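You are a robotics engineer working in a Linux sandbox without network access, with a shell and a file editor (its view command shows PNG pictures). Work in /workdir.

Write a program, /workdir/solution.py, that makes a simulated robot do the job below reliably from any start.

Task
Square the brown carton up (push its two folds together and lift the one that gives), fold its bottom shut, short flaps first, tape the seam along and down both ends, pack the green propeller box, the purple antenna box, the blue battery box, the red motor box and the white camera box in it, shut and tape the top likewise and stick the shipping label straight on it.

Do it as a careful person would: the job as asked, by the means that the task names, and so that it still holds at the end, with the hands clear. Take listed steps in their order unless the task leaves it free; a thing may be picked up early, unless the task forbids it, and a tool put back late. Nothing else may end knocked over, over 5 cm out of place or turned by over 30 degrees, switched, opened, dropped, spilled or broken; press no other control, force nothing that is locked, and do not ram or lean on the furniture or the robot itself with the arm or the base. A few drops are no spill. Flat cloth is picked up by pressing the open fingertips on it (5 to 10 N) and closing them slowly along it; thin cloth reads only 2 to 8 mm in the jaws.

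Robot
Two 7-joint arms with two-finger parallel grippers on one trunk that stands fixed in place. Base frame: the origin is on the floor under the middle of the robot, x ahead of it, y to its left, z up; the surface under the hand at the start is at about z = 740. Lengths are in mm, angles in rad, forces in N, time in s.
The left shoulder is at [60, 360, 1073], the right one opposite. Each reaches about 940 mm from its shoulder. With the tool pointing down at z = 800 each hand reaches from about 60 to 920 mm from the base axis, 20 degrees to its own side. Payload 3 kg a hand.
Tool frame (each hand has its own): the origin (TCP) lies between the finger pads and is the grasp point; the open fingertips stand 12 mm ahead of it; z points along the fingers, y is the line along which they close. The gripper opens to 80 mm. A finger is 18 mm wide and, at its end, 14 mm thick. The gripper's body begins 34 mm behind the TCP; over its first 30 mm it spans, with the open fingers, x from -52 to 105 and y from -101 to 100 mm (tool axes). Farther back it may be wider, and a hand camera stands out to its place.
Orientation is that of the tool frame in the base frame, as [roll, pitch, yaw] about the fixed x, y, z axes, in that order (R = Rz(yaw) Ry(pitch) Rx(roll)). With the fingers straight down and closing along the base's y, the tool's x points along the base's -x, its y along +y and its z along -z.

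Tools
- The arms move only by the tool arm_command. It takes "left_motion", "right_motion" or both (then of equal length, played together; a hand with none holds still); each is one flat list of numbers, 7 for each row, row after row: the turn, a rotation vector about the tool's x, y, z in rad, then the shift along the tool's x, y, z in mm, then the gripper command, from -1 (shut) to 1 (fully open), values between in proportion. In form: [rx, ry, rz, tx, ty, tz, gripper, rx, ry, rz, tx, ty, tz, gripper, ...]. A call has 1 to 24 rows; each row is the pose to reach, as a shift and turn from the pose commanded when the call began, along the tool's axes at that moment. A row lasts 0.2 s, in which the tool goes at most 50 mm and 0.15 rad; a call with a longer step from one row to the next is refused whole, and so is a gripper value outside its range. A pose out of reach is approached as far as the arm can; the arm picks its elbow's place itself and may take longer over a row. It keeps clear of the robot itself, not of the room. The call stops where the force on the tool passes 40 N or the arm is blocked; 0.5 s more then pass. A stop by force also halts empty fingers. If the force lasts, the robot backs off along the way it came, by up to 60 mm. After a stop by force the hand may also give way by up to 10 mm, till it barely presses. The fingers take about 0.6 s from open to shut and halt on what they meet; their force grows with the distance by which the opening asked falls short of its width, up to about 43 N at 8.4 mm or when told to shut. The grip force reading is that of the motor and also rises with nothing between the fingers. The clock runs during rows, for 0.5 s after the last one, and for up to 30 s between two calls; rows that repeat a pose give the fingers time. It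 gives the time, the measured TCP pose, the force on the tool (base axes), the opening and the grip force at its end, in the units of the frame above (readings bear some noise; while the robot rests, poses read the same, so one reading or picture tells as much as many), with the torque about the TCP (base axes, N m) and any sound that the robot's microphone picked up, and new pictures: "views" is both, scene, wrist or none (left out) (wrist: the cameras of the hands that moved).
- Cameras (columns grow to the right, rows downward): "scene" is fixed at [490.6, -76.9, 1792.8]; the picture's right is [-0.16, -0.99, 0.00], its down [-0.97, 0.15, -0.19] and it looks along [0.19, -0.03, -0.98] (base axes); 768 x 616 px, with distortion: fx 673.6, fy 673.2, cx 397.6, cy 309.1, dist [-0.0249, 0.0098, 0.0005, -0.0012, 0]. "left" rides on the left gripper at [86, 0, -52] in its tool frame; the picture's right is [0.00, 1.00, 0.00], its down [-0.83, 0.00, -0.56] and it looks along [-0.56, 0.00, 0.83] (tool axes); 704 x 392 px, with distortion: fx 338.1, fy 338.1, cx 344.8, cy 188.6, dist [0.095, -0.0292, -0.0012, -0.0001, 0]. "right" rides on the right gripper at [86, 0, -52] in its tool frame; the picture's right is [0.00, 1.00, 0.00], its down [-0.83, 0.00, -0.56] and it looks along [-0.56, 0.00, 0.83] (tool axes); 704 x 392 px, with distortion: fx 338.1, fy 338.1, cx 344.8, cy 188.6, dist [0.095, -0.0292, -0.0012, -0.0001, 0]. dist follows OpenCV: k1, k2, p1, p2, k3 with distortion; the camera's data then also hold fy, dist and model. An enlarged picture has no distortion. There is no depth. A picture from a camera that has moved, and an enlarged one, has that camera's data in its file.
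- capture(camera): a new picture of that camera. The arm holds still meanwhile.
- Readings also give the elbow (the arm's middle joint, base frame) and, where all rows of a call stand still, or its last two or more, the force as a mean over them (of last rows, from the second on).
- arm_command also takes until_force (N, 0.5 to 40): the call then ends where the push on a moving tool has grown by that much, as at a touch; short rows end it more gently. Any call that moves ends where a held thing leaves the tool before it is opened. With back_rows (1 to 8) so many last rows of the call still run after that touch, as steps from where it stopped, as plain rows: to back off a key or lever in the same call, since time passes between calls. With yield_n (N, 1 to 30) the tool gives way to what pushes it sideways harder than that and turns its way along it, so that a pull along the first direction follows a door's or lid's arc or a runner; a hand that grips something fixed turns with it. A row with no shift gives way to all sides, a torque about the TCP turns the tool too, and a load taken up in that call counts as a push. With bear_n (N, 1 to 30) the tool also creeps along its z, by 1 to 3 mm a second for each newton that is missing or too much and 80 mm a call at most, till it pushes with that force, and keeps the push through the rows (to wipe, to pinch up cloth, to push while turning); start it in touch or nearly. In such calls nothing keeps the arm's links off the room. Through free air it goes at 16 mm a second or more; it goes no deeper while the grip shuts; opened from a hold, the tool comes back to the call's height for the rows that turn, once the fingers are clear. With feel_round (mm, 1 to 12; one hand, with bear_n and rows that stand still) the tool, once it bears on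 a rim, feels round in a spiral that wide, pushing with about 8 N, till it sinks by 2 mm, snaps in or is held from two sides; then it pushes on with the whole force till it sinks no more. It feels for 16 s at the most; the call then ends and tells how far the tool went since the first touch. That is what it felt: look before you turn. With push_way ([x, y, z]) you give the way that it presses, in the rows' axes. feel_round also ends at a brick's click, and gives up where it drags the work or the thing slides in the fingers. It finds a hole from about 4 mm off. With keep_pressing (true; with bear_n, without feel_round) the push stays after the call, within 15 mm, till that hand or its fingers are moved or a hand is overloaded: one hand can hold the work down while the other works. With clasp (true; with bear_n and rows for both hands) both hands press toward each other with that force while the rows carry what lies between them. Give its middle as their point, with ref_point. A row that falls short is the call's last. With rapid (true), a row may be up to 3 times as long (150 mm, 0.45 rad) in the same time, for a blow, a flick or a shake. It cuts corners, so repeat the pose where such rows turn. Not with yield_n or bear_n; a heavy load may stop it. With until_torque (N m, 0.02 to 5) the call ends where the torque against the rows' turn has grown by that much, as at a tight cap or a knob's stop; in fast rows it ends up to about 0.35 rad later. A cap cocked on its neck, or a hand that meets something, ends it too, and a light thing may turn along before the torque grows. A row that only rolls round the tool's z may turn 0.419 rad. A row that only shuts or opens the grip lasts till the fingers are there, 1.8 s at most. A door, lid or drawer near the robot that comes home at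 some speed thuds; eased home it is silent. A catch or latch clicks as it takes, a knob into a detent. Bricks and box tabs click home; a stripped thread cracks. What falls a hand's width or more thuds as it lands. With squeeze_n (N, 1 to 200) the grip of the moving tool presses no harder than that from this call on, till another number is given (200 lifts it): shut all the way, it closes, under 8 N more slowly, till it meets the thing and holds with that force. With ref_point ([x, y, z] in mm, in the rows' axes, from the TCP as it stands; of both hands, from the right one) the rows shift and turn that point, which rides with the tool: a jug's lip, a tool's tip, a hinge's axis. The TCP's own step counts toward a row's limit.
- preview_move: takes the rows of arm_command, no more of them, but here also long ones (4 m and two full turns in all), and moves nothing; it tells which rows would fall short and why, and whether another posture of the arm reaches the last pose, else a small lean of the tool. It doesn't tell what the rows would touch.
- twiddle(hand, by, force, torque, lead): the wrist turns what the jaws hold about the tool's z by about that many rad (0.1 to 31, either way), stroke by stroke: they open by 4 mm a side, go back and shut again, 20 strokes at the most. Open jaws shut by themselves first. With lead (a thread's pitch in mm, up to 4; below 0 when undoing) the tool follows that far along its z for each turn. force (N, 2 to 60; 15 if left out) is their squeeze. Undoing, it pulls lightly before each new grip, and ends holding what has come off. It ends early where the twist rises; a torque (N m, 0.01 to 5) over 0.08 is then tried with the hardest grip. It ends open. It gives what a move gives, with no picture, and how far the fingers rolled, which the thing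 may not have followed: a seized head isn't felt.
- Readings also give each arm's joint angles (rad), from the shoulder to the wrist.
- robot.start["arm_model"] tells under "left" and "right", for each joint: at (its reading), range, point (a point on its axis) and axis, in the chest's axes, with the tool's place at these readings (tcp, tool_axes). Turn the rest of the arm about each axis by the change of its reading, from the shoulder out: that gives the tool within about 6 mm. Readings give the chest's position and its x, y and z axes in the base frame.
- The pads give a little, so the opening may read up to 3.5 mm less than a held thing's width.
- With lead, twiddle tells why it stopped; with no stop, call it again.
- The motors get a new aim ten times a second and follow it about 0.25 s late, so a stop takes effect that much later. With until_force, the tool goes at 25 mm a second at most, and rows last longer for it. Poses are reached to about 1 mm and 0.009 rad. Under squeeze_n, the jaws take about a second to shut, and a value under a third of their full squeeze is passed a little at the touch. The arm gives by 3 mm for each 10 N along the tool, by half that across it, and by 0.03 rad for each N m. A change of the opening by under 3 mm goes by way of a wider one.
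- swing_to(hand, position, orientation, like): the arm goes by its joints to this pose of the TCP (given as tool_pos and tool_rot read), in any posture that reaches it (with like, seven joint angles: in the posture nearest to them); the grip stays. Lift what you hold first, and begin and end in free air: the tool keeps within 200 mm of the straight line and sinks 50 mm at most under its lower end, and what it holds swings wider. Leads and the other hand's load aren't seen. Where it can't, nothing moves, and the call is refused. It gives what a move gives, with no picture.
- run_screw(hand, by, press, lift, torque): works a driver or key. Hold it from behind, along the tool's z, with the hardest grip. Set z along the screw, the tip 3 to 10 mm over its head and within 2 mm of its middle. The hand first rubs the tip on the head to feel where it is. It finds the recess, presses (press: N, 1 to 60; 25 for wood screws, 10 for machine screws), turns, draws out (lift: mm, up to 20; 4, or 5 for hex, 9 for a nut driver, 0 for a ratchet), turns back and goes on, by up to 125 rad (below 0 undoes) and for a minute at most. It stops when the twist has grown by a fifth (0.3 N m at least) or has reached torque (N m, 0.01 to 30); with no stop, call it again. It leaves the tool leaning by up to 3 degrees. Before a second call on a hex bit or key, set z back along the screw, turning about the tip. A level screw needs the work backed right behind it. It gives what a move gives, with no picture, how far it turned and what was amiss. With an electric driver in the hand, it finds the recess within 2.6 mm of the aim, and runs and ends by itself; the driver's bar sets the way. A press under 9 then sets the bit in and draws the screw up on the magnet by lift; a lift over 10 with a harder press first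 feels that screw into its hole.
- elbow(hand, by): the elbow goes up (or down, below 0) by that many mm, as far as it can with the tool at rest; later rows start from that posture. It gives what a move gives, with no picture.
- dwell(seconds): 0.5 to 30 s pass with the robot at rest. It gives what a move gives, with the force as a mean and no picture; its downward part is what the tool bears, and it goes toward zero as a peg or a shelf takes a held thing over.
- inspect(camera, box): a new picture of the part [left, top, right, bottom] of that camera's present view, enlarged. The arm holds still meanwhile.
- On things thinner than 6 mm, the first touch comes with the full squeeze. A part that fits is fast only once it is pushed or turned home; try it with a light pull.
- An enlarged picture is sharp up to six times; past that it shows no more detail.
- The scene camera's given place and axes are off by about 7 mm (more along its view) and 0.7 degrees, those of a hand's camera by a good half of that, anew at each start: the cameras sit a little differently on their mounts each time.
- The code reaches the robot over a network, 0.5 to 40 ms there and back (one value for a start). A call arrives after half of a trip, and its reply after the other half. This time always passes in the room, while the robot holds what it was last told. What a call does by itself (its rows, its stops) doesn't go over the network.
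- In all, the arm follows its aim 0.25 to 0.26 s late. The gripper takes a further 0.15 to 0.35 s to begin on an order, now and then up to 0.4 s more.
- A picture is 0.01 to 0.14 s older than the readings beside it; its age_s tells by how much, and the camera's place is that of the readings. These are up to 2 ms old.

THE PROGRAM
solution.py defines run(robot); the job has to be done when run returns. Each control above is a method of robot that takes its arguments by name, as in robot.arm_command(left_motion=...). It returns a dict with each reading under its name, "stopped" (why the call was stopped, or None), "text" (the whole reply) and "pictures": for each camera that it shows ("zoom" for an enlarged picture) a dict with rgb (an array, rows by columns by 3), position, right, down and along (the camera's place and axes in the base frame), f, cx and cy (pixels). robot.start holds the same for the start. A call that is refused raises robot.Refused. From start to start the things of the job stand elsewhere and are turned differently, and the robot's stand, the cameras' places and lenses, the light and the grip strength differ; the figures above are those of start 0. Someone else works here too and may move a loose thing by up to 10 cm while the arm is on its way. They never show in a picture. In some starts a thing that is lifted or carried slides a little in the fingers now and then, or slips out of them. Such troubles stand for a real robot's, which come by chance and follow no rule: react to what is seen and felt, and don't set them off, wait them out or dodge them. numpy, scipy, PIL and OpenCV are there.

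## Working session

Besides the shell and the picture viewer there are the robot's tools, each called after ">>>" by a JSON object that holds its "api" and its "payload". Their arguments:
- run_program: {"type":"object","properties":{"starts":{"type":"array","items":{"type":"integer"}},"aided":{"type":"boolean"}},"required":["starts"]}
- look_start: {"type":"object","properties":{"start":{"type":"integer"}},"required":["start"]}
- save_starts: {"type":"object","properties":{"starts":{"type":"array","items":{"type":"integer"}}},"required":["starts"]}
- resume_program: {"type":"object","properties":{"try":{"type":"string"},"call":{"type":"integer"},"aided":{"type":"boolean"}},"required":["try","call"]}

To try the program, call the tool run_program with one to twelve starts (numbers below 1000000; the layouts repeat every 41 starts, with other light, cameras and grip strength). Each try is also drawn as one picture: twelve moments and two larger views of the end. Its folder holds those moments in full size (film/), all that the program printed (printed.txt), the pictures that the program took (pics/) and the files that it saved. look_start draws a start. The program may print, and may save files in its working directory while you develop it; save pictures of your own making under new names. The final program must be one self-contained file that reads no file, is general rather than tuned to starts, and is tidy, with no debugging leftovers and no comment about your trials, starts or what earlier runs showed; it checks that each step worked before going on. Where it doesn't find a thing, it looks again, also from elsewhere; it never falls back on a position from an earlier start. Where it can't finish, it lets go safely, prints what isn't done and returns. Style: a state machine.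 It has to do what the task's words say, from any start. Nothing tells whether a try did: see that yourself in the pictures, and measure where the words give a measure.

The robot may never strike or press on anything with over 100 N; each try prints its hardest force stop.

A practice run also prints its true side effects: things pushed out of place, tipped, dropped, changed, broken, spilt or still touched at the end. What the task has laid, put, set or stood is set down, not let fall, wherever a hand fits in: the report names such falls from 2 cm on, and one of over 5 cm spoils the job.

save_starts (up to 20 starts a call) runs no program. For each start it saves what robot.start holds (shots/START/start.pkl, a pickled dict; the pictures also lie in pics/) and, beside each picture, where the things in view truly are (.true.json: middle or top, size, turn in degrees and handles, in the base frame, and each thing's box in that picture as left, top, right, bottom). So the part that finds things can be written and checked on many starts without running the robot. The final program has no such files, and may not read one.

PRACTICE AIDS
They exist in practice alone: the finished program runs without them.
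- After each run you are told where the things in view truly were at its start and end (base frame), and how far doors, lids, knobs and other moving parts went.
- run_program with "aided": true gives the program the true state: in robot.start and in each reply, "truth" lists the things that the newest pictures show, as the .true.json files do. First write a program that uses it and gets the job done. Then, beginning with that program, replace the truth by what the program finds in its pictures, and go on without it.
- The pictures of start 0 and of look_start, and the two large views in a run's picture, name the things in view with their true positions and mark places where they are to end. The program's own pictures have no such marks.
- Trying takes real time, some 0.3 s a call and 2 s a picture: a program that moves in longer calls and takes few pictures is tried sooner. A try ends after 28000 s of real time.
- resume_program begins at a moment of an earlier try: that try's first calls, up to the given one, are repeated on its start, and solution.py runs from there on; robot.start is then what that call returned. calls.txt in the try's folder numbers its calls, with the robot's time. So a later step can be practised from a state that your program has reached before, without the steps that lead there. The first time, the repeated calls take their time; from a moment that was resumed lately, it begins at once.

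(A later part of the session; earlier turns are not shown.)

```bash
cd /workdir && sed -n 1,340p src/70_job.py
```

```text
# ---------------------------------------------------------------- the job

SURVEY = [{hand: Pose(np.array([540, y, HIGH + 20]), rot(X, 8 * SIDE[hand]) @ downward(-90 * SIDE[hand]), 80)
           for hand, y in zip(HANDS, ys)} for ys in ((400, -630), (130, -330))]
FACE = {'inverted': 'bottom', 'upright': 'top'}
STEPS = ['square the carton', 'shut the bottom', 'tape the bottom', *(f'pack the {name} box' for name in BOXES),
         'shut the top', 'tape the top', 'stick the label']
RESUME = {'slide': 'clear', 'square': 'assess', 'stand': 'assess', 'flip': 'assess', 'take_gun': 'fold_longs',
          'tape': 'fold_longs', 'stick': 'rub'}       # where to go on after trouble, if not with the same state
PATIENCE = {'clear': 20, 'pack': 12, 'slide': 6}       # how often a state may run for one step of the job
Carton = namedtuple('Carton', 'attitude place flaps skew', defaults=[(0, 0, 0, 0), 0.0])


def sure(fit):
    return fit is not None and fit.edges > .4 and fit.colour > .3 and fit.seen > .35


class Job:
    """The state machine: each state is a method that gives the name of the next one."""

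    def __init__(self, robot):
        self.robot, self.arms, self.table = robot, Arms(robot), Table()
        self.eyes = Eyes(robot, self.arms)
        self.carton = None
        self.squaring_place = self.route = None
        self.loads = {}             # per hand, the pose at which it can set down what it holds
        self.clasping = False
        self.look_alike = {}        # per box, the area of its colour that the carton shows without it
        self.todo = list(STEPS)
        self.visits = Counter()

    def run(self, state='survey'):
        while state:
            self.visits[state, self.todo[0]] += 1
            if self.visits[state, self.todo[0]] > PATIENCE.get(state, 4):
                break
            try:
                state = getattr(self, state)()
            except (Trouble, self.robot.Refused) as trouble:
                print(f'{state}: {trouble}')
                self.let_go()
                state = RESUME.get(state, state)
        self.let_go()
        print('Not done: ' + ', '.join(self.todo) if self.todo else 'The job is done.')

    def finished(self, step):
        if step in self.todo:
            self.todo.remove(step)

    # ------------------------------------------------------------ looking

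    def carton_blocks(self):
        if self.carton.attitude == 'flat':
            return placed(flat_shape().hull, self.carton.place)
        return placed(carton_shape(self.carton.attitude, self.carton.flaps, self.carton.skew).blocks, self.carton.place)

    def travel(self, **poses):
        self.arms.travel(poses, HIGH if self.carton.attitude == 'inverted' else LOW_WAY)

    def pictures_from(self, **poses):
        self.travel(**poses)
        return [self.eyes.look(hand) for hand in poses]

    def watch_pose(self, hand, side_on=None):
        """From the hand's side at the carton, with the wrist turned as it is unless told otherwise."""
        if side_on is None:
            side_on = self.arms.pose(hand).axes[:, 0] @ (SIDE[hand] * Y - Z) < -.5
        axes = sideways(hand, 70) if side_on else downward(-90 * SIDE[hand], -16)
        middle = {'flat': TABLE, 'lying': TABLE + 80, 'inverted': TABLE + 150, 'upright': TABLE + 90}
        return drawn_in(hand, gaze(self.carton.place(z=middle[self.carton.attitude]), axes, 400))

    def fit_carton(self, views, carton, radius):
        """The carton as these views show it near a guess, and the evidence for it."""
        if carton.attitude == 'flat':
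            fit = (find_large(flat_shape(), views, carton.place, radius, np.arange(-180, 180, 6)) if radius
                   else find_near(flat_shape(), views, carton.place))
            return carton._replace(place=fit.place), fit.edges - .1
        fit, flaps, skew = find_carton(views, *carton, radius)
        return Carton(carton.attitude, fit.place, flaps, skew), fit.edges

    def glance(self, views):
        """Correct the carton's place by views taken in the midst of the work, if they show it well. Gives that place."""
        carton, evidence = self.fit_carton(views, self.carton, 0)
        if evidence > .28:
            self.carton = self.carton._replace(place=carton.place)
        return self.carton.place

    def locate_carton(self, views=None, others=()):
        """Find the carton, which may also be in one of some other states. Looks from elsewhere if need be.

        An open carton shows most edges of a shut one too, so the shut one has to match clearly better.
        """
        for attempt in range(3):
            if attempt or not views:
                views = self.pictures_from(**{hand: self.watch_pose(hand, (None, False, True)[attempt]) for hand in HANDS})
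            for radius in (0, 130):
                carton, evidence = max((self.fit_carton(views, guess, radius) for guess in (self.carton, *others)),
                                       key=lambda found: found[1] - .1 * (found[0].flaps == SHUT))
                if evidence > .3:
                    self.carton = carton
                    return views
        raise Trouble('the carton is not to be seen')

    def recognise(self, name, views):
        """Note where these views show a loose thing. Tells whether they do."""
        table, screens = self.table, self.carton_blocks() if self.carton.attitude != 'flat' else ()
        last = table.places.get(name)
        fit = last and find_near(table.shape(name), views, last, screens)
        if not sure(fit) and name in BOXES:
            length, width, height = BOXES[name]
            for size in ((length, width, height), (length, height, width)):
                fit = find_box(views, name, size, screens)
                if sure(fit):
                    table.sizes[name] = size
                    break
        elif not sure(fit):
            fit = find_gun(views, screens) if name == 'gun' else find_feeder(views)
        if sure(fit):
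            table.places[name] = fit.place
        return sure(fit)

    def find(self, name, hand):
        """Look for a thing from where the hand is, then from farther off and from other sides."""
        point = self.table.places[name](z=TABLE) if name in self.table.places else np.array([620, 100, TABLE])
        poses = [drawn_in(hand, gaze(point, downward(azimuth * SIDE[hand]), 460)) for azimuth in (0, -90)]
        if self.recognise(name, [self.eyes.look(hand)]):
            return
        for pose in poses + [poses_of_both[hand] for poses_of_both in SURVEY]:
            if self.recognise(name, self.pictures_from(**{hand: pose})):
                return
        raise Trouble(f'the {name} thing is not to be seen')

    def reach_for(self, name, hand, pose, offset):
        """Bring a hand near its pose at a thing and look again. Gives the corrected pose, or None if the thing has moved."""
        before, near = self.table.places[name], pose.shifted(offset)
        self.travel(**{hand: near})
        self.find(name, hand)
        now = self.table.places[name]
        stayed = now.gap(before) < 10 and abs(wrap(now.yaw - before.yaw)) < 8
        return pose.carried(before, now) if stayed and np.linalg.norm(self.arms.pose(hand).point - near.point) < 25 else None

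    # ------------------------------------------------------------ handling

    def rest(self, hand):
        if np.linalg.norm(self.arms.pose(hand).point - REST[hand].point) > 20:
            self.travel(**{hand: REST[hand]})

    def pick_up(self, hand, pose, width, squeeze):
        self.arms.go(hand, pose.back(35))
        self.arms.go(hand, pose.back(25))
        if self.arms.go(hand, pose, until_force=8, step=5, loaded=True):
            raise Trouble('something is in the way of the fingers')
        if abs(self.arms.grip(hand, 0, squeeze_n=squeeze) + 1.5 - width) > 5:
            raise Trouble(f'the fingers shut to {self.arms.opening(hand):.0f} mm instead of {width} mm')
        self.loads[hand] = pose

    def set_down(self, hand):
        pose = self.loads[hand]
        held = pose.opened(None)
        self.travel(**{hand: held.shifted(35 * Z)})
        self.arms.go(hand, held.shifted(22 * Z))
        self.arms.touch(hand, held.shifted(-8 * Z), 4)
        del self.loads[hand]
        self.arms.grip(hand, pose.opening)
        self.arms.go(hand, self.arms.pose(hand).back(40).opened(None))

    def press_and_slide(self, hand, path, force, step):
        """Set the fingertips on a thing and take it along."""
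        self.arms.go(hand, path[0].shifted(12 * Z))
        if not self.arms.touch(hand, path[0].shifted(-10 * Z), 3):
            raise Trouble('the fingers found nothing to press on')
        sunk = (self.arms.pose(hand).point - path[0].point) * Z
        self.arms.bear(hand, [pose.shifted(sunk) for pose in path[:1] * 4 + path[1:]], -Z, force, step=step, turn=4)
        self.arms.go(hand, self.arms.pose(hand).shifted(30 * Z).opened(None))

    def rearrange(self, names, good):
        """Make one move that brings some boxes nearer to good places."""
        move = self.table.rearrangement(names, good, self.carton_blocks())
        self.rest('right' if move.hand == 'left' else 'left')
        pose = self.reach_for(move.name, move.hand, move.pose, -70 * move.pose.axes[:, 2])
        if pose is None:
            return
        goal = pose.carried(self.table.places[move.name], move.place)
        if move.lifted:
            self.pick_up(move.hand, pose, pose.opening - 24, 25)
            self.arms.go(move.hand, pose.shifted(60 * Z).opened(None), step=20, loaded=True)
            self.loads[move.hand] = goal
            self.set_down(move.hand)
        else:
            self.press_and_slide(move.hand, [pose, goal], 4, 5)
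        self.table.places[move.name] = move.place
        self.arms.go(move.hand, drawn_in(move.hand, goal.back(90).opened(80)))
        self.find(move.name, move.hand)

    def carry(self, pose_of, half, start, end, lift):
        """Clasp the carton between both hands and set it down anew; start and end are (place, height, twist)."""
        def both(stages, **options):
            self.arms.move({hand: [pose_of(hand, half + gap, z + up, twist).within(place)
                                   for (place, z, twist), gap, up in stages] for hand in HANDS}, **options)

        def on_the_way(share):
            """The wrists turn best while the hands are square to the trunk."""
            place = start[0].toward(end[0], share)
            return (place._replace(yaw=place.yaw * max(0, 1 - 2 * np.sin(np.pi * share))), lift,
                    start[2] + (end[2] - start[2]) * share)

        self.travel(**{hand: pose_of(hand, half + 60, start[1] + 110, start[2]).within(start[0]) for hand in HANDS})
        both([(start, 45, 40), (start, 30, 0)])
        both([(start, 18, 0)])
        both([(start, -4.5, 0)] * 3, step=6, loaded=True)
        if (self.arms.force('left') - self.arms.force('right')) @ start[0].axes[:, 1] < 4:
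            raise Trouble('the hands do not hold the carton')
        self.clasping = True
        both([(on_the_way(share), -4.5, 0) for share in np.linspace(0, 1, 13)] + [(end, -4.5, 8)], step=25, loaded=True)
        both([(end, -4.5, 0)], step=4, loaded=True)
        self.clasping = False
        both([(end, 20, 0), (end, 50, 30)], step=20, loaded=True)
        both([(end, 75, 70), ((end[0]._replace(yaw=0), *end[1:]), 130, 200)])

    def let_go(self):
        """Set down whatever is held, and take both hands clear."""
        arms = self.arms

        def unclasp():
            arms.move({hand: [arms.aim[hand].shifted(-130 * Z)] for hand in HANDS}, until_force=5, step=5, loaded=True)

        def withdraw(hand):
            arms.go(hand, drawn_in(hand, arms.pose(hand).back(25).shifted(10 * Z).opened(None)))

        def unload(hand):
            if hand in self.loads and arms.opening(hand) > 8:
                arms.rise([hand], HIGH + 60 if self.carton.attitude == 'inverted' else HIGH)
                self.set_down(hand)
            self.loads.pop(hand, None)
            arms.grip(hand, max(arms.opening(hand), 12))

        actions = [unclasp] if self.clasping else []
        actions += [functools.partial(action, hand) for action in (withdraw, unload) for hand in HANDS[::-1]]
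        self.clasping = False
        for action in actions + [lambda: arms.travel(REST)]:
            try:
                action()
            except (Trouble, self.robot.Refused) as trouble:
                print(f'while letting go: {trouble}')

    # ------------------------------------------------------------ states

    def survey(self):
        """Calibrate the hands' cameras, find everything and choose where to work."""
        eyes, table = self.eyes, self.table
        mounted = {hand: eyes.mount(hand) for hand in HANDS}
        views = {hand: [] for hand in HANDS}
        for poses in SURVEY:
            self.arms.travel(poses)
            for hand in HANDS:
                mounted[hand] = mounted[hand] or eyes.mount(hand)
                views[hand].append(eyes.look(hand))
        for hand in HANDS:
            eyes.learn_wood(hand, views[hand])
        flat = find_large(flat_shape(), [views['left'][1], *views['right']], Place(620, -220, 0), 250,
                          np.arange(-180, 180, 6)).place
        self.carton = Carton('flat', flat)
        from_sides = self.locate_carton()
        flat = self.carton.place
        from_front = self.pictures_from(**{hand: gaze(flat(z=TABLE) + 135 * SIDE[hand] * Y, downward(), 400)
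                                           for hand in HANDS})
        for hand, *pair in zip(HANDS, from_sides, from_front):
            views[hand] += pair
            eyes.trim(hand, views[hand], flat_shape(), flat)
        self.locate_carton(from_sides + from_front)
        overview = views['left'][:2] + views['right'][:2]
        table.edge = find_table_edge(overview)
        table.places['board'] = find_large(table.shape('board'), [*overview[1:], *from_front], Place(880, -250, 0), 200,
                                           np.arange(-35, 36, 4)).place
        table.places['shirts'] = find_large(table.shape('shirts'), views['left'][:1], Place(700, 350, 0), 200, [0]).place
        for name in ('gun', 'feeder', *BOXES):
            if not self.recognise(name, overview):
                self.rest('left' if name == 'gun' else 'right')
                self.find(name, 'right' if name == 'gun' else 'left')
        table.choose_spot()
        self.squaring_place = table.choose_squaring_place()
        return 'clear'

    def clear(self):
        """Move the boxes out of the room that the work on the carton needs, to places from which they can be packed."""
        table = self.table
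        self.route = table.choose_route(self.carton.place, self.squaring_place)
        needed = np.vstack([balls_within(np.vstack(table.work_balls()), table.spot), table.sweep(self.route),
                            balls_within(table.squaring_balls(), self.squaring_place)])

        def room(name, place):
            return clearance(needed, placed(table.shape(name).hull, place))

        def good(name, place, margin=25):
            return room(name, place) > margin and table.packing_grasp(name, place, table.spot)

        names = [name for name in BOXES if not good(name, table.places[name], 8)]
        if names:
            self.rearrange(names, good)
            return 'clear'
        return 'slide'

    def slide(self):
        """Slide the flat carton to the place where it is squared."""
        before = self.carton.place
        self.locate_carton()
        here = self.carton.place
        if here.gap(before) > 25:
            return 'clear'
        if here.gap(self.squaring_place) < 15 and abs(wrap(here.yaw - self.squaring_place.yaw)) < 7:
            return 'square'
        route = [here._replace(yaw=self.route[0].yaw + wrap(here.yaw - self.route[0].yaw)), *self.route[1:]]
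        quarter = 90 * round((45 - (route[0].yaw + route[-1].yaw) / 2) / 90)
        press = fingertip([0, -25, TABLE + 12], downward(quarter), 80)
        path = [press.within(a.toward(b, share)) for a, b in zip(route, route[1:]) for share in np.linspace(0, 1, 5)]
        self.travel(left=REST['left'], right=path[0].shifted(50 * Z))
        self.press_and_slide('right', path, 12, 12)
        self.carton = self.carton._replace(place=route[-1])
        self.locate_carton()
        self.route = [self.carton.place, self.squaring_place]
        return 'slide'

    def square(self):
        """Push the folds together, lift the one that gives, and bend the carton past square."""
        arms, before = self.arms, self.carton.place
        self.locate_carton(self.pictures_from(**{hand: fold_pose(hand, 2, 0, -10).within(before).shifted(170 * Z).opened(80)
                                                 for hand in HANDS}))
        place = self.carton.place
        if place.gap(before) > 25:
            return 'clear'
        for gap, up, step in ((14, 20, 48), (10, 5, 10), (7, 1.5, 3), (5, 0, 2)):
            arms.both(lambda hand: [fold_pose(hand, 2, 0, -gap).shifted(up * Z)], place, step=step)
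        arms.both(squaring_path, place, step=12, turn=4.5, loaded=True)
        for hand, shifts in (('right', ((0, -30, 0), (0, -50, 20), (0, -100, 50))), ('left', ((0, 25, 0), (0, 60, 100)))):
            arms.go(hand, *(arms.aim[hand].shifted(place.axes @ shift) for shift in shifts), step=6, loaded=True)
        self.carton = Carton('lying', place.moved(0, 46), skew=-16)
        return 'assess'

    def assess(self):
```

```bash
cd /workdir && sed -n 340,660p src/70_job.py
```

```text
    def assess(self):
        """See how the carton lies, and go on from there."""
        spot, place = self.table.spot, self.carton.place
        if 'square the carton' in self.todo:
            flat = place if self.carton.attitude == 'flat' else place.moved(0, -46)
            guesses = [Carton('flat', flat)] + [Carton('lying', flat.moved(0, 46), skew=skew) for skew in (-8, -25, -34)]
        elif 'tape the bottom' in self.todo:
            guesses = [Carton('lying', self.squaring_place.moved(0, 46), skew=-8), Carton('inverted', spot.moved(turn=90))]
        else:
            guesses = [Carton('inverted', place, SHUT), Carton('upright', spot)]
        self.locate_carton(others=guesses)
        attitude = self.carton.attitude
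        if attitude != 'flat':
            self.finished('square the carton')
        if attitude == 'inverted':
            return 'fold_shorts' if 'tape the bottom' in self.todo else 'flip'
        return {'flat': 'clear', 'lying': 'stand', 'upright': 'spread'}[attitude]

    def stand(self):
        """Stand the carton on the spot, bottom up and crosswise."""
        lying, spot = self.carton, self.table.spot
        middle = TABLE + CARD / 2 + HALF_SHORT * np.cos(np.radians(lying.skew))
        start = lying.place.moved(0, STAND_OFFSET * np.tan(np.radians(lying.skew)))
        self.carry(clasp_pose, HALF_LONG + CARD / 2, (start, middle + STAND_OFFSET, -45),
                   (spot.moved(STAND_OFFSET), MIDDLE['inverted'] - 1, 45), TABLE + 190)
        self.carton = Carton('inverted', spot.moved(turn=90), skew=3)
        return 'assess'

    def fold_shorts(self):
        attitude = self.carton.attitude
        least, rest = {'inverted': (84, 90), 'upright': (44, 52)}[attitude]
        for _ in range(3):
            place = self.carton.place
            self.travel(**{hand: short_flap_path(hand, attitude)[0].within(place) for hand in HANDS})
            self.arms.both(lambda hand: short_flap_path(hand, attitude)[1:2], place)
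            self.arms.both(lambda hand: short_flap_path(hand, attitude)[2:], place, step=10)
            self.carton = self.carton._replace(flaps=(rest, rest, *self.carton.flaps[2:]))
            self.locate_carton()
            if min(self.carton.flaps[:2]) > least:
                break
        return 'turn' if attitude == 'inverted' else 'fold_longs'

    def turn(self):
        """Turn the inverted carton lengthwise by one of its long flaps."""
        here, spot = self.carton.place, self.table.spot
        if here.gap(spot) < 15 and abs(here.yaw - spot.yaw) < 6:
            return 'fold_longs'
        wall = rot(Z, -self.carton.skew) @ [0, -HALF_SHORT, MIDDLE['inverted'] + LONG_HINGE]
        grasp = Pose(wall + rot(X, -self.carton.flaps[2]) @ Z * 63, DOWN, 50)
        self.travel(left=REST['left'], right=grasp.within(here).back(60))
        self.pick_up('right', grasp.within(here), CARD, 200)
        del self.loads['right']
        held = grasp.opened(0)
        self.arms.go('right', *(held.shifted(6 * Z).within(here.toward(spot, share)) for share in np.linspace(0, 1, 19)),
                     held.within(spot), loaded=True)
        self.arms.grip('right', 40)
        self.carton = self.carton._replace(place=spot)
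        self.locate_carton()
        return 'turn'

    def fold_longs(self):
        """Bend the long flaps flat; the left hand then holds both down while the right one leaves."""
        arms = self.arms
        if self.visits['fold_longs', self.todo[0]] > 1 or self.todo[0].startswith('tape'):
            self.locate_carton(others=[self.carton._replace(flaps=(90, 90, 50, 50))])
        attitude, place, flaps, _ = self.carton
        paths = {hand: [pose.within(place) for pose in closing_path(hand, attitude, angle)]
                 for hand, angle in zip(HANDS, flaps[:1:-1])}

        def close(*hands):
            self.travel(**{hand: paths[hand][0] for hand in hands})
            arms.move({hand: paths[hand][1:2] for hand in hands})
            arms.move({hand: paths[hand][2:3] for hand in hands}, step=15)
            if arms.move({hand: paths[hand][3:] for hand in hands}, step=15, loaded=True, until_force=22):
                raise Trouble('the long flaps do not go down')

        if attitude == 'upright' and min(flaps[2:]) < -25:
            hold = [pose.within(place) for pose in holding_path()]
            self.travel(left=hold[0], right=paths['right'][0])
            arms.go('left', hold[1])
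            arms.go('left', *hold[2:], step=8)
            close('right')
            arms.go('left', hold[0].shifted(place.axes @ [0, 100, 30]), loaded=True)
            close('left')
        else:
            close(*HANDS)
        arms.go('left', *(long_flap_pose('left', attitude, *stage).within(place)
                          for stage in ((70, 45), (45, 45), (20, 45), (0, 45, 15), (0, 130, 60))), loaded=True)
        self.carton = self.carton._replace(flaps=(90, 90, 90, 50))
        place = self.glance(self.pictures_from(left=self.watch_pose('left', True)))
        self.travel(left=catching_pose(attitude, 0, 110, 70).within(place))
        arms.go('left', catching_pose(attitude, 0, 10, 50).within(place))
        arms.go('left', catching_pose(attitude, 0, 10).within(place))
        arms.go('left', *(catching_pose(attitude, angle).within(place) for angle in range(0, 91, 10)), step=8, loaded=True)
        arms.go('right', *(long_flap_pose('right', attitude, *stage).within(place)
                           for stage in ((70, 45), (45, 45), (20, 45), (0, 45, 15), (0, 130, 90))), loaded=True)
        arms.go('left', straddle_pose(attitude).within(place), step=3, turn=3, loaded=True)
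        if not 4 < arms.force('left')[2] < 30:
            raise Trouble('the left hand does not hold the flaps down')
        self.carton = self.carton._replace(flaps=SHUT)
        self.finished(f'shut the {FACE[attitude]}')
        return 'take_gun'

    def take_gun(self):
        grasp = Pose(GUN_GRIP + GUN_HEIGHT * Z, downward(0, -GUN_TILT - 1), 60)
        pose = self.reach_for('gun', 'right', grasp.within(self.table.places['gun']), 130 * Z)
        if pose is None:
            return 'take_gun'
        self.pick_up('right', pose, 22, 200)
        self.arms.go('right', drawn_in('right', pose.shifted(280 * Z).opened(0)),
                     Pose(REST['right'].point, pose.axes), step=30, loaded=True)
        return 'tape'

    def tape(self):
        """Roll the tape up the far end, along the seam and down the near end, and cut it."""
        arms, (attitude, place, _, _) = self.arms, self.carton
        lengthwise = place.axes[:, 0]

        def roller(x, up, lean, y=0.0):
            return gun_pose(x, top_of(attitude) + up, lean, y).within(place)

        def roll(stages, way, force, give, depth):
            """Go through some stages, as deep along a way as gives a force or as the grip bears. Gives that depth."""
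            for stage in stages:
                opening = arms.opening('right')
                for _ in range(8):
                    arms.go('right', *[roller(*stage).shifted(way * depth)] * 3, step=8, turn=3.5, loaded=True)
                    push = (weight - arms.force('right')) @ way
                    if arms.opening('right') > 27:
                        raise Trouble('the gun is caught')
                    if arms.opening('right') > opening + .55:
                        break
                    depth += np.clip((force - push) * give, -2.5, 2.5)
                    if push > min(force - 1, 4.6):
                        break
                else:
                    raise Trouble('the roller does not meet the carton')
            return depth

        arms.go('right', drawn_in('right', roller(70, 70, 0, -150)), roller(FAR_WALL + 20, 35, FAR_LEAN),
                roller(FAR_WALL + 20, -10, FAR_LEAN), roller(FAR_WALL + 16, -WALL_TAPE, FAR_LEAN))
        arms.go('right', *[roller(FAR_WALL + 10, -WALL_TAPE, FAR_LEAN)] * 4)
        weight = arms.force('right')
        slip = 3 - roll([(FAR_WALL, -WALL_TAPE, FAR_LEAN)], -lengthwise, 3.3, 1, 1)
        roll([(FAR_WALL, up, FAR_LEAN) for up in (-WALL_TAPE, -30, -11)], -lengthwise, 6, 1.2, 5.5 - slip)
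        arms.go('right', *(roller(x + slip, up, lean) for x, up, lean in (
            (FAR_WALL - 3, 0, FAR_LEAN), (FAR_WALL, 12, FAR_LEAN), (112, 24, -7), (99, 24, 0))), step=6, loaded=True)
        if not arms.touch('right', roller(99 + slip, 0, 0), 5):
            raise Trouble('the roller does not meet the carton')
        top = (roller(0, ROLLER_RADIUS, 0).point - arms.pose('right').point)[2] + 1
        before_left_hand = place.local(arms.pose('left').point)[0] + 100
        top = roll([(x, ROLLER_RADIUS, 0) for x in np.linspace(99 + slip, before_left_hand, 4)], -Z, 9, .4, top)

        held = arms.pose('left').opened(None)
        arms.go('left', held.shifted(30 * Z), held.shifted(place.axes @ [-20, 120, 60]),
                *(steady_pose(attitude, *stage).within(place) for stage in ((50, 60), (20,))))
        arms.go('left', steady_pose(attitude, 10).within(place))
        arms.go('left', steady_pose(attitude, -9).within(place), step=5, loaded=True)

        for x, lean, force in ((-25, -14, 8), (-50, -28, 7), (-76, -40, 6), (-102, -50, 6)):
            top = roll([(x + slip, ROLLER_RADIUS, lean)], -Z, force, .5, top)
        arms.go('right', *(roller(x + slip, ROLLER_RADIUS - top - down, lean)
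                           for x, down, lean in ((-108, 0, -50), (-117, -1, -52), (-131, 0, -60), (-131, 19, NEAR_LEAN))), step=5, loaded=True)
        wall = roll([(-FAR_WALL, up, NEAR_LEAN) for up in (-11, -29, -WALL_TAPE)], lengthwise, 5.6, .6, slip - 1)
        arms.go('right', roller(wall - 4 - FAR_WALL, -WALL_TAPE, CUTTING_LEAN), turn=3, loaded=True, until_force=8)
        arms.go('right', roller(-FAR_WALL - 30, -WALL_TAPE, CUTTING_LEAN), step=6, loaded=True)
        arms.go('right', roller(-FAR_WALL - 40, 40, -20), roller(-60, 60, 0, -220))
        arms.go('left', *(steady_pose(attitude, *stage).within(place) for stage in ((20,), (100, 100))), loaded=True)
        return 'put_gun'

    def put_gun(self):
        if 'right' in self.loads:
            self.set_down('right')
        return 'check_tape'

    def check_tape(self):
        attitude, place = self.carton[:2]
        top = top_of(attitude)
        views = self.pictures_from(**{hand: gaze(place(70 * SIDE[hand], 0, top - 20),
                                                 downward(place.yaw - 90 * SIDE[hand] - 45, -25), 290) for hand in HANDS})
        self.locate_carton(views)
        covers = []
        for hand, view in zip(HANDS, views):
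            seam = np.array([(x * SIDE[hand], 0, top) for x in range(0, 96, 5)], float)
            end = np.array([(108.6 * SIDE[hand], 0, top - down) for down in range(15, 46, 3)], float)
            covers += [tape_cover(view, self.carton.place, points) for points in (seam, end)]
        if min(covers) < .5 and self.visits['check_tape', self.todo[0]] == 1:
            return 'fold_longs'
        if min(covers) < .5:
            print(f'The tape on the {FACE[attitude]} may have a gap.')
        self.finished(f'tape the {FACE[attitude]}')
        return 'flip' if attitude == 'inverted' else 'peel'

    def flip(self):
        """Turn the carton over, its taped bottom down."""
        self.carry(flip_pose, HALF_SHORT + CARD / 2, (self.carton.place, MIDDLE['inverted'] - FLIP_OFFSET, -180),
                   (self.table.spot, MIDDLE['upright'] + FLIP_OFFSET, 0), TABLE + 185)
        self.carton = Carton('upright', self.table.spot)
        return 'assess'

    def spread(self):
        place = self.carton.place
        self.travel(**{hand: spreading_path(hand)[0].within(place) for hand in HANDS})
        self.arms.both(lambda hand: spreading_path(hand)[1:2], place)
        self.arms.both(lambda hand: spreading_path(hand)[2:3], place)
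        self.arms.both(lambda hand: spreading_path(hand)[3:], place, step=15, loaded=True)
        self.carton = self.carton._replace(flaps=SPREAD)
        self.locate_carton()
        return 'pack' if max(self.carton.flaps[2:]) < -55 else 'spread'

    def pack(self):
        """See what is in the carton, and put the next box in."""
        arms, table = self.arms, self.table
        above = gaze(self.carton.place(z=TABLE + 20), downward(self.carton.place.yaw, 22), 330)
        views = self.pictures_from(left=above, right=self.watch_pose('right', True))
        self.locate_carton(views)
        self.carton = self.carton._replace(flaps=SPREAD)
        for name in table.loose_boxes():
            area = area_inside(views[0], name, self.carton.place)
            if area - self.look_alike.setdefault(name, area) < .35 * np.prod(BOXES[name][:2]):
                break
            self.finished(f'pack the {name} box')
            del table.places[name]
        else:
            return 'fold_shorts'
        grasp = table.packing_grasp(name, table.places[name], self.carton.place)
        if not grasp:
            self.rearrange([name], lambda box, place: table.packing_grasp(box, place, self.carton.place))
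            return 'pack'
        pose = self.reach_for(name, 'left', grasp, -70 * grasp.axes[:, 2])
        if pose is None:
            return 'pack'
        width = pose.opening - 24
        self.pick_up('left', pose, width, 25)
        arms.go('left', pose.shifted(60 * Z).opened(None), step=20, loaded=True)
        _, x, y = PACKING[name]
        inside = Pose(np.array([x, y, TABLE + 72]), downward(0 if x > 0 else -180))
        self.travel(left=inside.within(self.carton.place).raised(TABLE + 250))
        inside = inside.within(self.glance([self.eyes.look(hand) for hand in HANDS]))
        arms.go('left', inside.shifted(110 * Z))
        arms.go('left', inside, until_force=4, step=5)
        if arms.pose('left').point[2] > inside.point[2] + 16:
            raise Trouble(f'the {name} box does not go down into the carton')
        if arms.opening('left') > width / 2:
            self.look_alike[name] = 0
        del self.loads['left']
        arms.grip('left', width + 5)
        arms.go('left', inside.shifted(170 * Z), step=25, loaded=True)
        return 'pack'

    def peel(self):
        """Pinch the label's free end and draw it off the feeder."""
        arms = self.arms
        self.rest('right')
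        pose = label_pinch_pose().within(self.table.places['feeder'])
        pose = self.reach_for('feeder', 'left', pose, 50 * Z - 50 * pose.axes[:, 2])
        if pose is None:
            return 'peel'
        feeder = self.table.places['feeder']
        arms.go('left', pose.back(45))
        arms.go('left', pose.back(30))
        arms.go('left', pose, step=8, loaded=True)
        arms.go('left', pose.shifted(5 * Z), loaded=True)
        arms.go('left', *(pose.shifted(up * Z).opened(0) for up in (5, 6, 8, 9, 10, 10, 10)), squeeze_n=200, loaded=True)
        arms.go('left', *(pose.shifted(feeder.axes @ [x, 0, up]).opened(0) for x, up in ((0, 15), (5, 35), (-5, 70), (-20, 120))),
                step=6, loaded=True)
        left_behind = feeder.all(circle(20, 0, LABEL_HEIGHT, 20))
        if self.eyes.look('left').colour_at('white', left_behind).mean() > .5:
            raise Trouble('the label is still on the feeder')
        return 'stick'

    def stick(self):
        """Lay the label on, far end first; the right hand holds it there while the left one lets go."""
        arms = self.arms
        self.travel(left=label_laying_pose(0, 150).within(self.carton.place), right=self.watch_pose('right', True))
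        place = self.glance([self.eyes.look(hand) for hand in HANDS])
        arms.go('left', label_laying_pose(0, 95).within(place))
        arms.go('left', *(label_laying_pose(*stage).within(place)
                          for stage in ((0, 69), (-10, 58), (-19, 44), (-26, 30), (-30, 21), (-32, 15))), step=5)
        press = fingertip([42, 18, top_of('upright')], sideways('right', 51), 4, -9).within(place)
        arms.go('right', press.shifted(place.axes @ [0, -80, 60]), press.shifted(15 * Z))
        arms.go('right', press.shifted(8 * Z))
        arms.go('right', press.shifted(-4 * Z), step=3, loaded=True)
        arms.go('left', *[label_laying_pose(-32, 17, 10).within(place)] * 4,
                label_laying_pose(-65, 20).within(place), step=3, loaded=True)
        leaving = label_laying_pose(-80, 120).within(place)
        arms.go('left', leaving, leaving.shifted([50, 200, 50]), loaded=True)
        arms.go('right', press.shifted(15 * Z), press.shifted(place.axes @ [0, -150, 100]), loaded=True)
        return 'rub'

    def rub(self):
        """Press the label on all along, and see that it lies straight."""
        top = top_of('upright')
        views = self.locate_carton()
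        place = self.carton.place
        label = find_large(label_shape(top), views, place.moved(0, 38), 40, np.arange(-20, 21, 4))
        if label.colour < .3:
            self.arms.grip('left', 0)
            return 'stick'
        dabs = [fingertip([x, 0, top], DOWN, 20).within(label.place) for x in (38, 19, 0, -19, -38)]
        self.travel(left=dabs[0].shifted(40 * Z), right=self.watch_pose('right', True))
        for dab in dabs:
            self.arms.go('left', dab.shifted(10 * Z))
            self.arms.go('left', *[dab.shifted(-4 * Z)] * 3, dab.shifted(10 * Z), step=4, loaded=True)
        views = self.locate_carton()
        label = find_near(label_shape(top), views, label.place)
        if sure(label) and abs(wrap(label.place.yaw - self.carton.place.yaw, 180)) < 6:
            self.finished('stick the label')
        return None


def run(robot):
    Job(robot).run()
```

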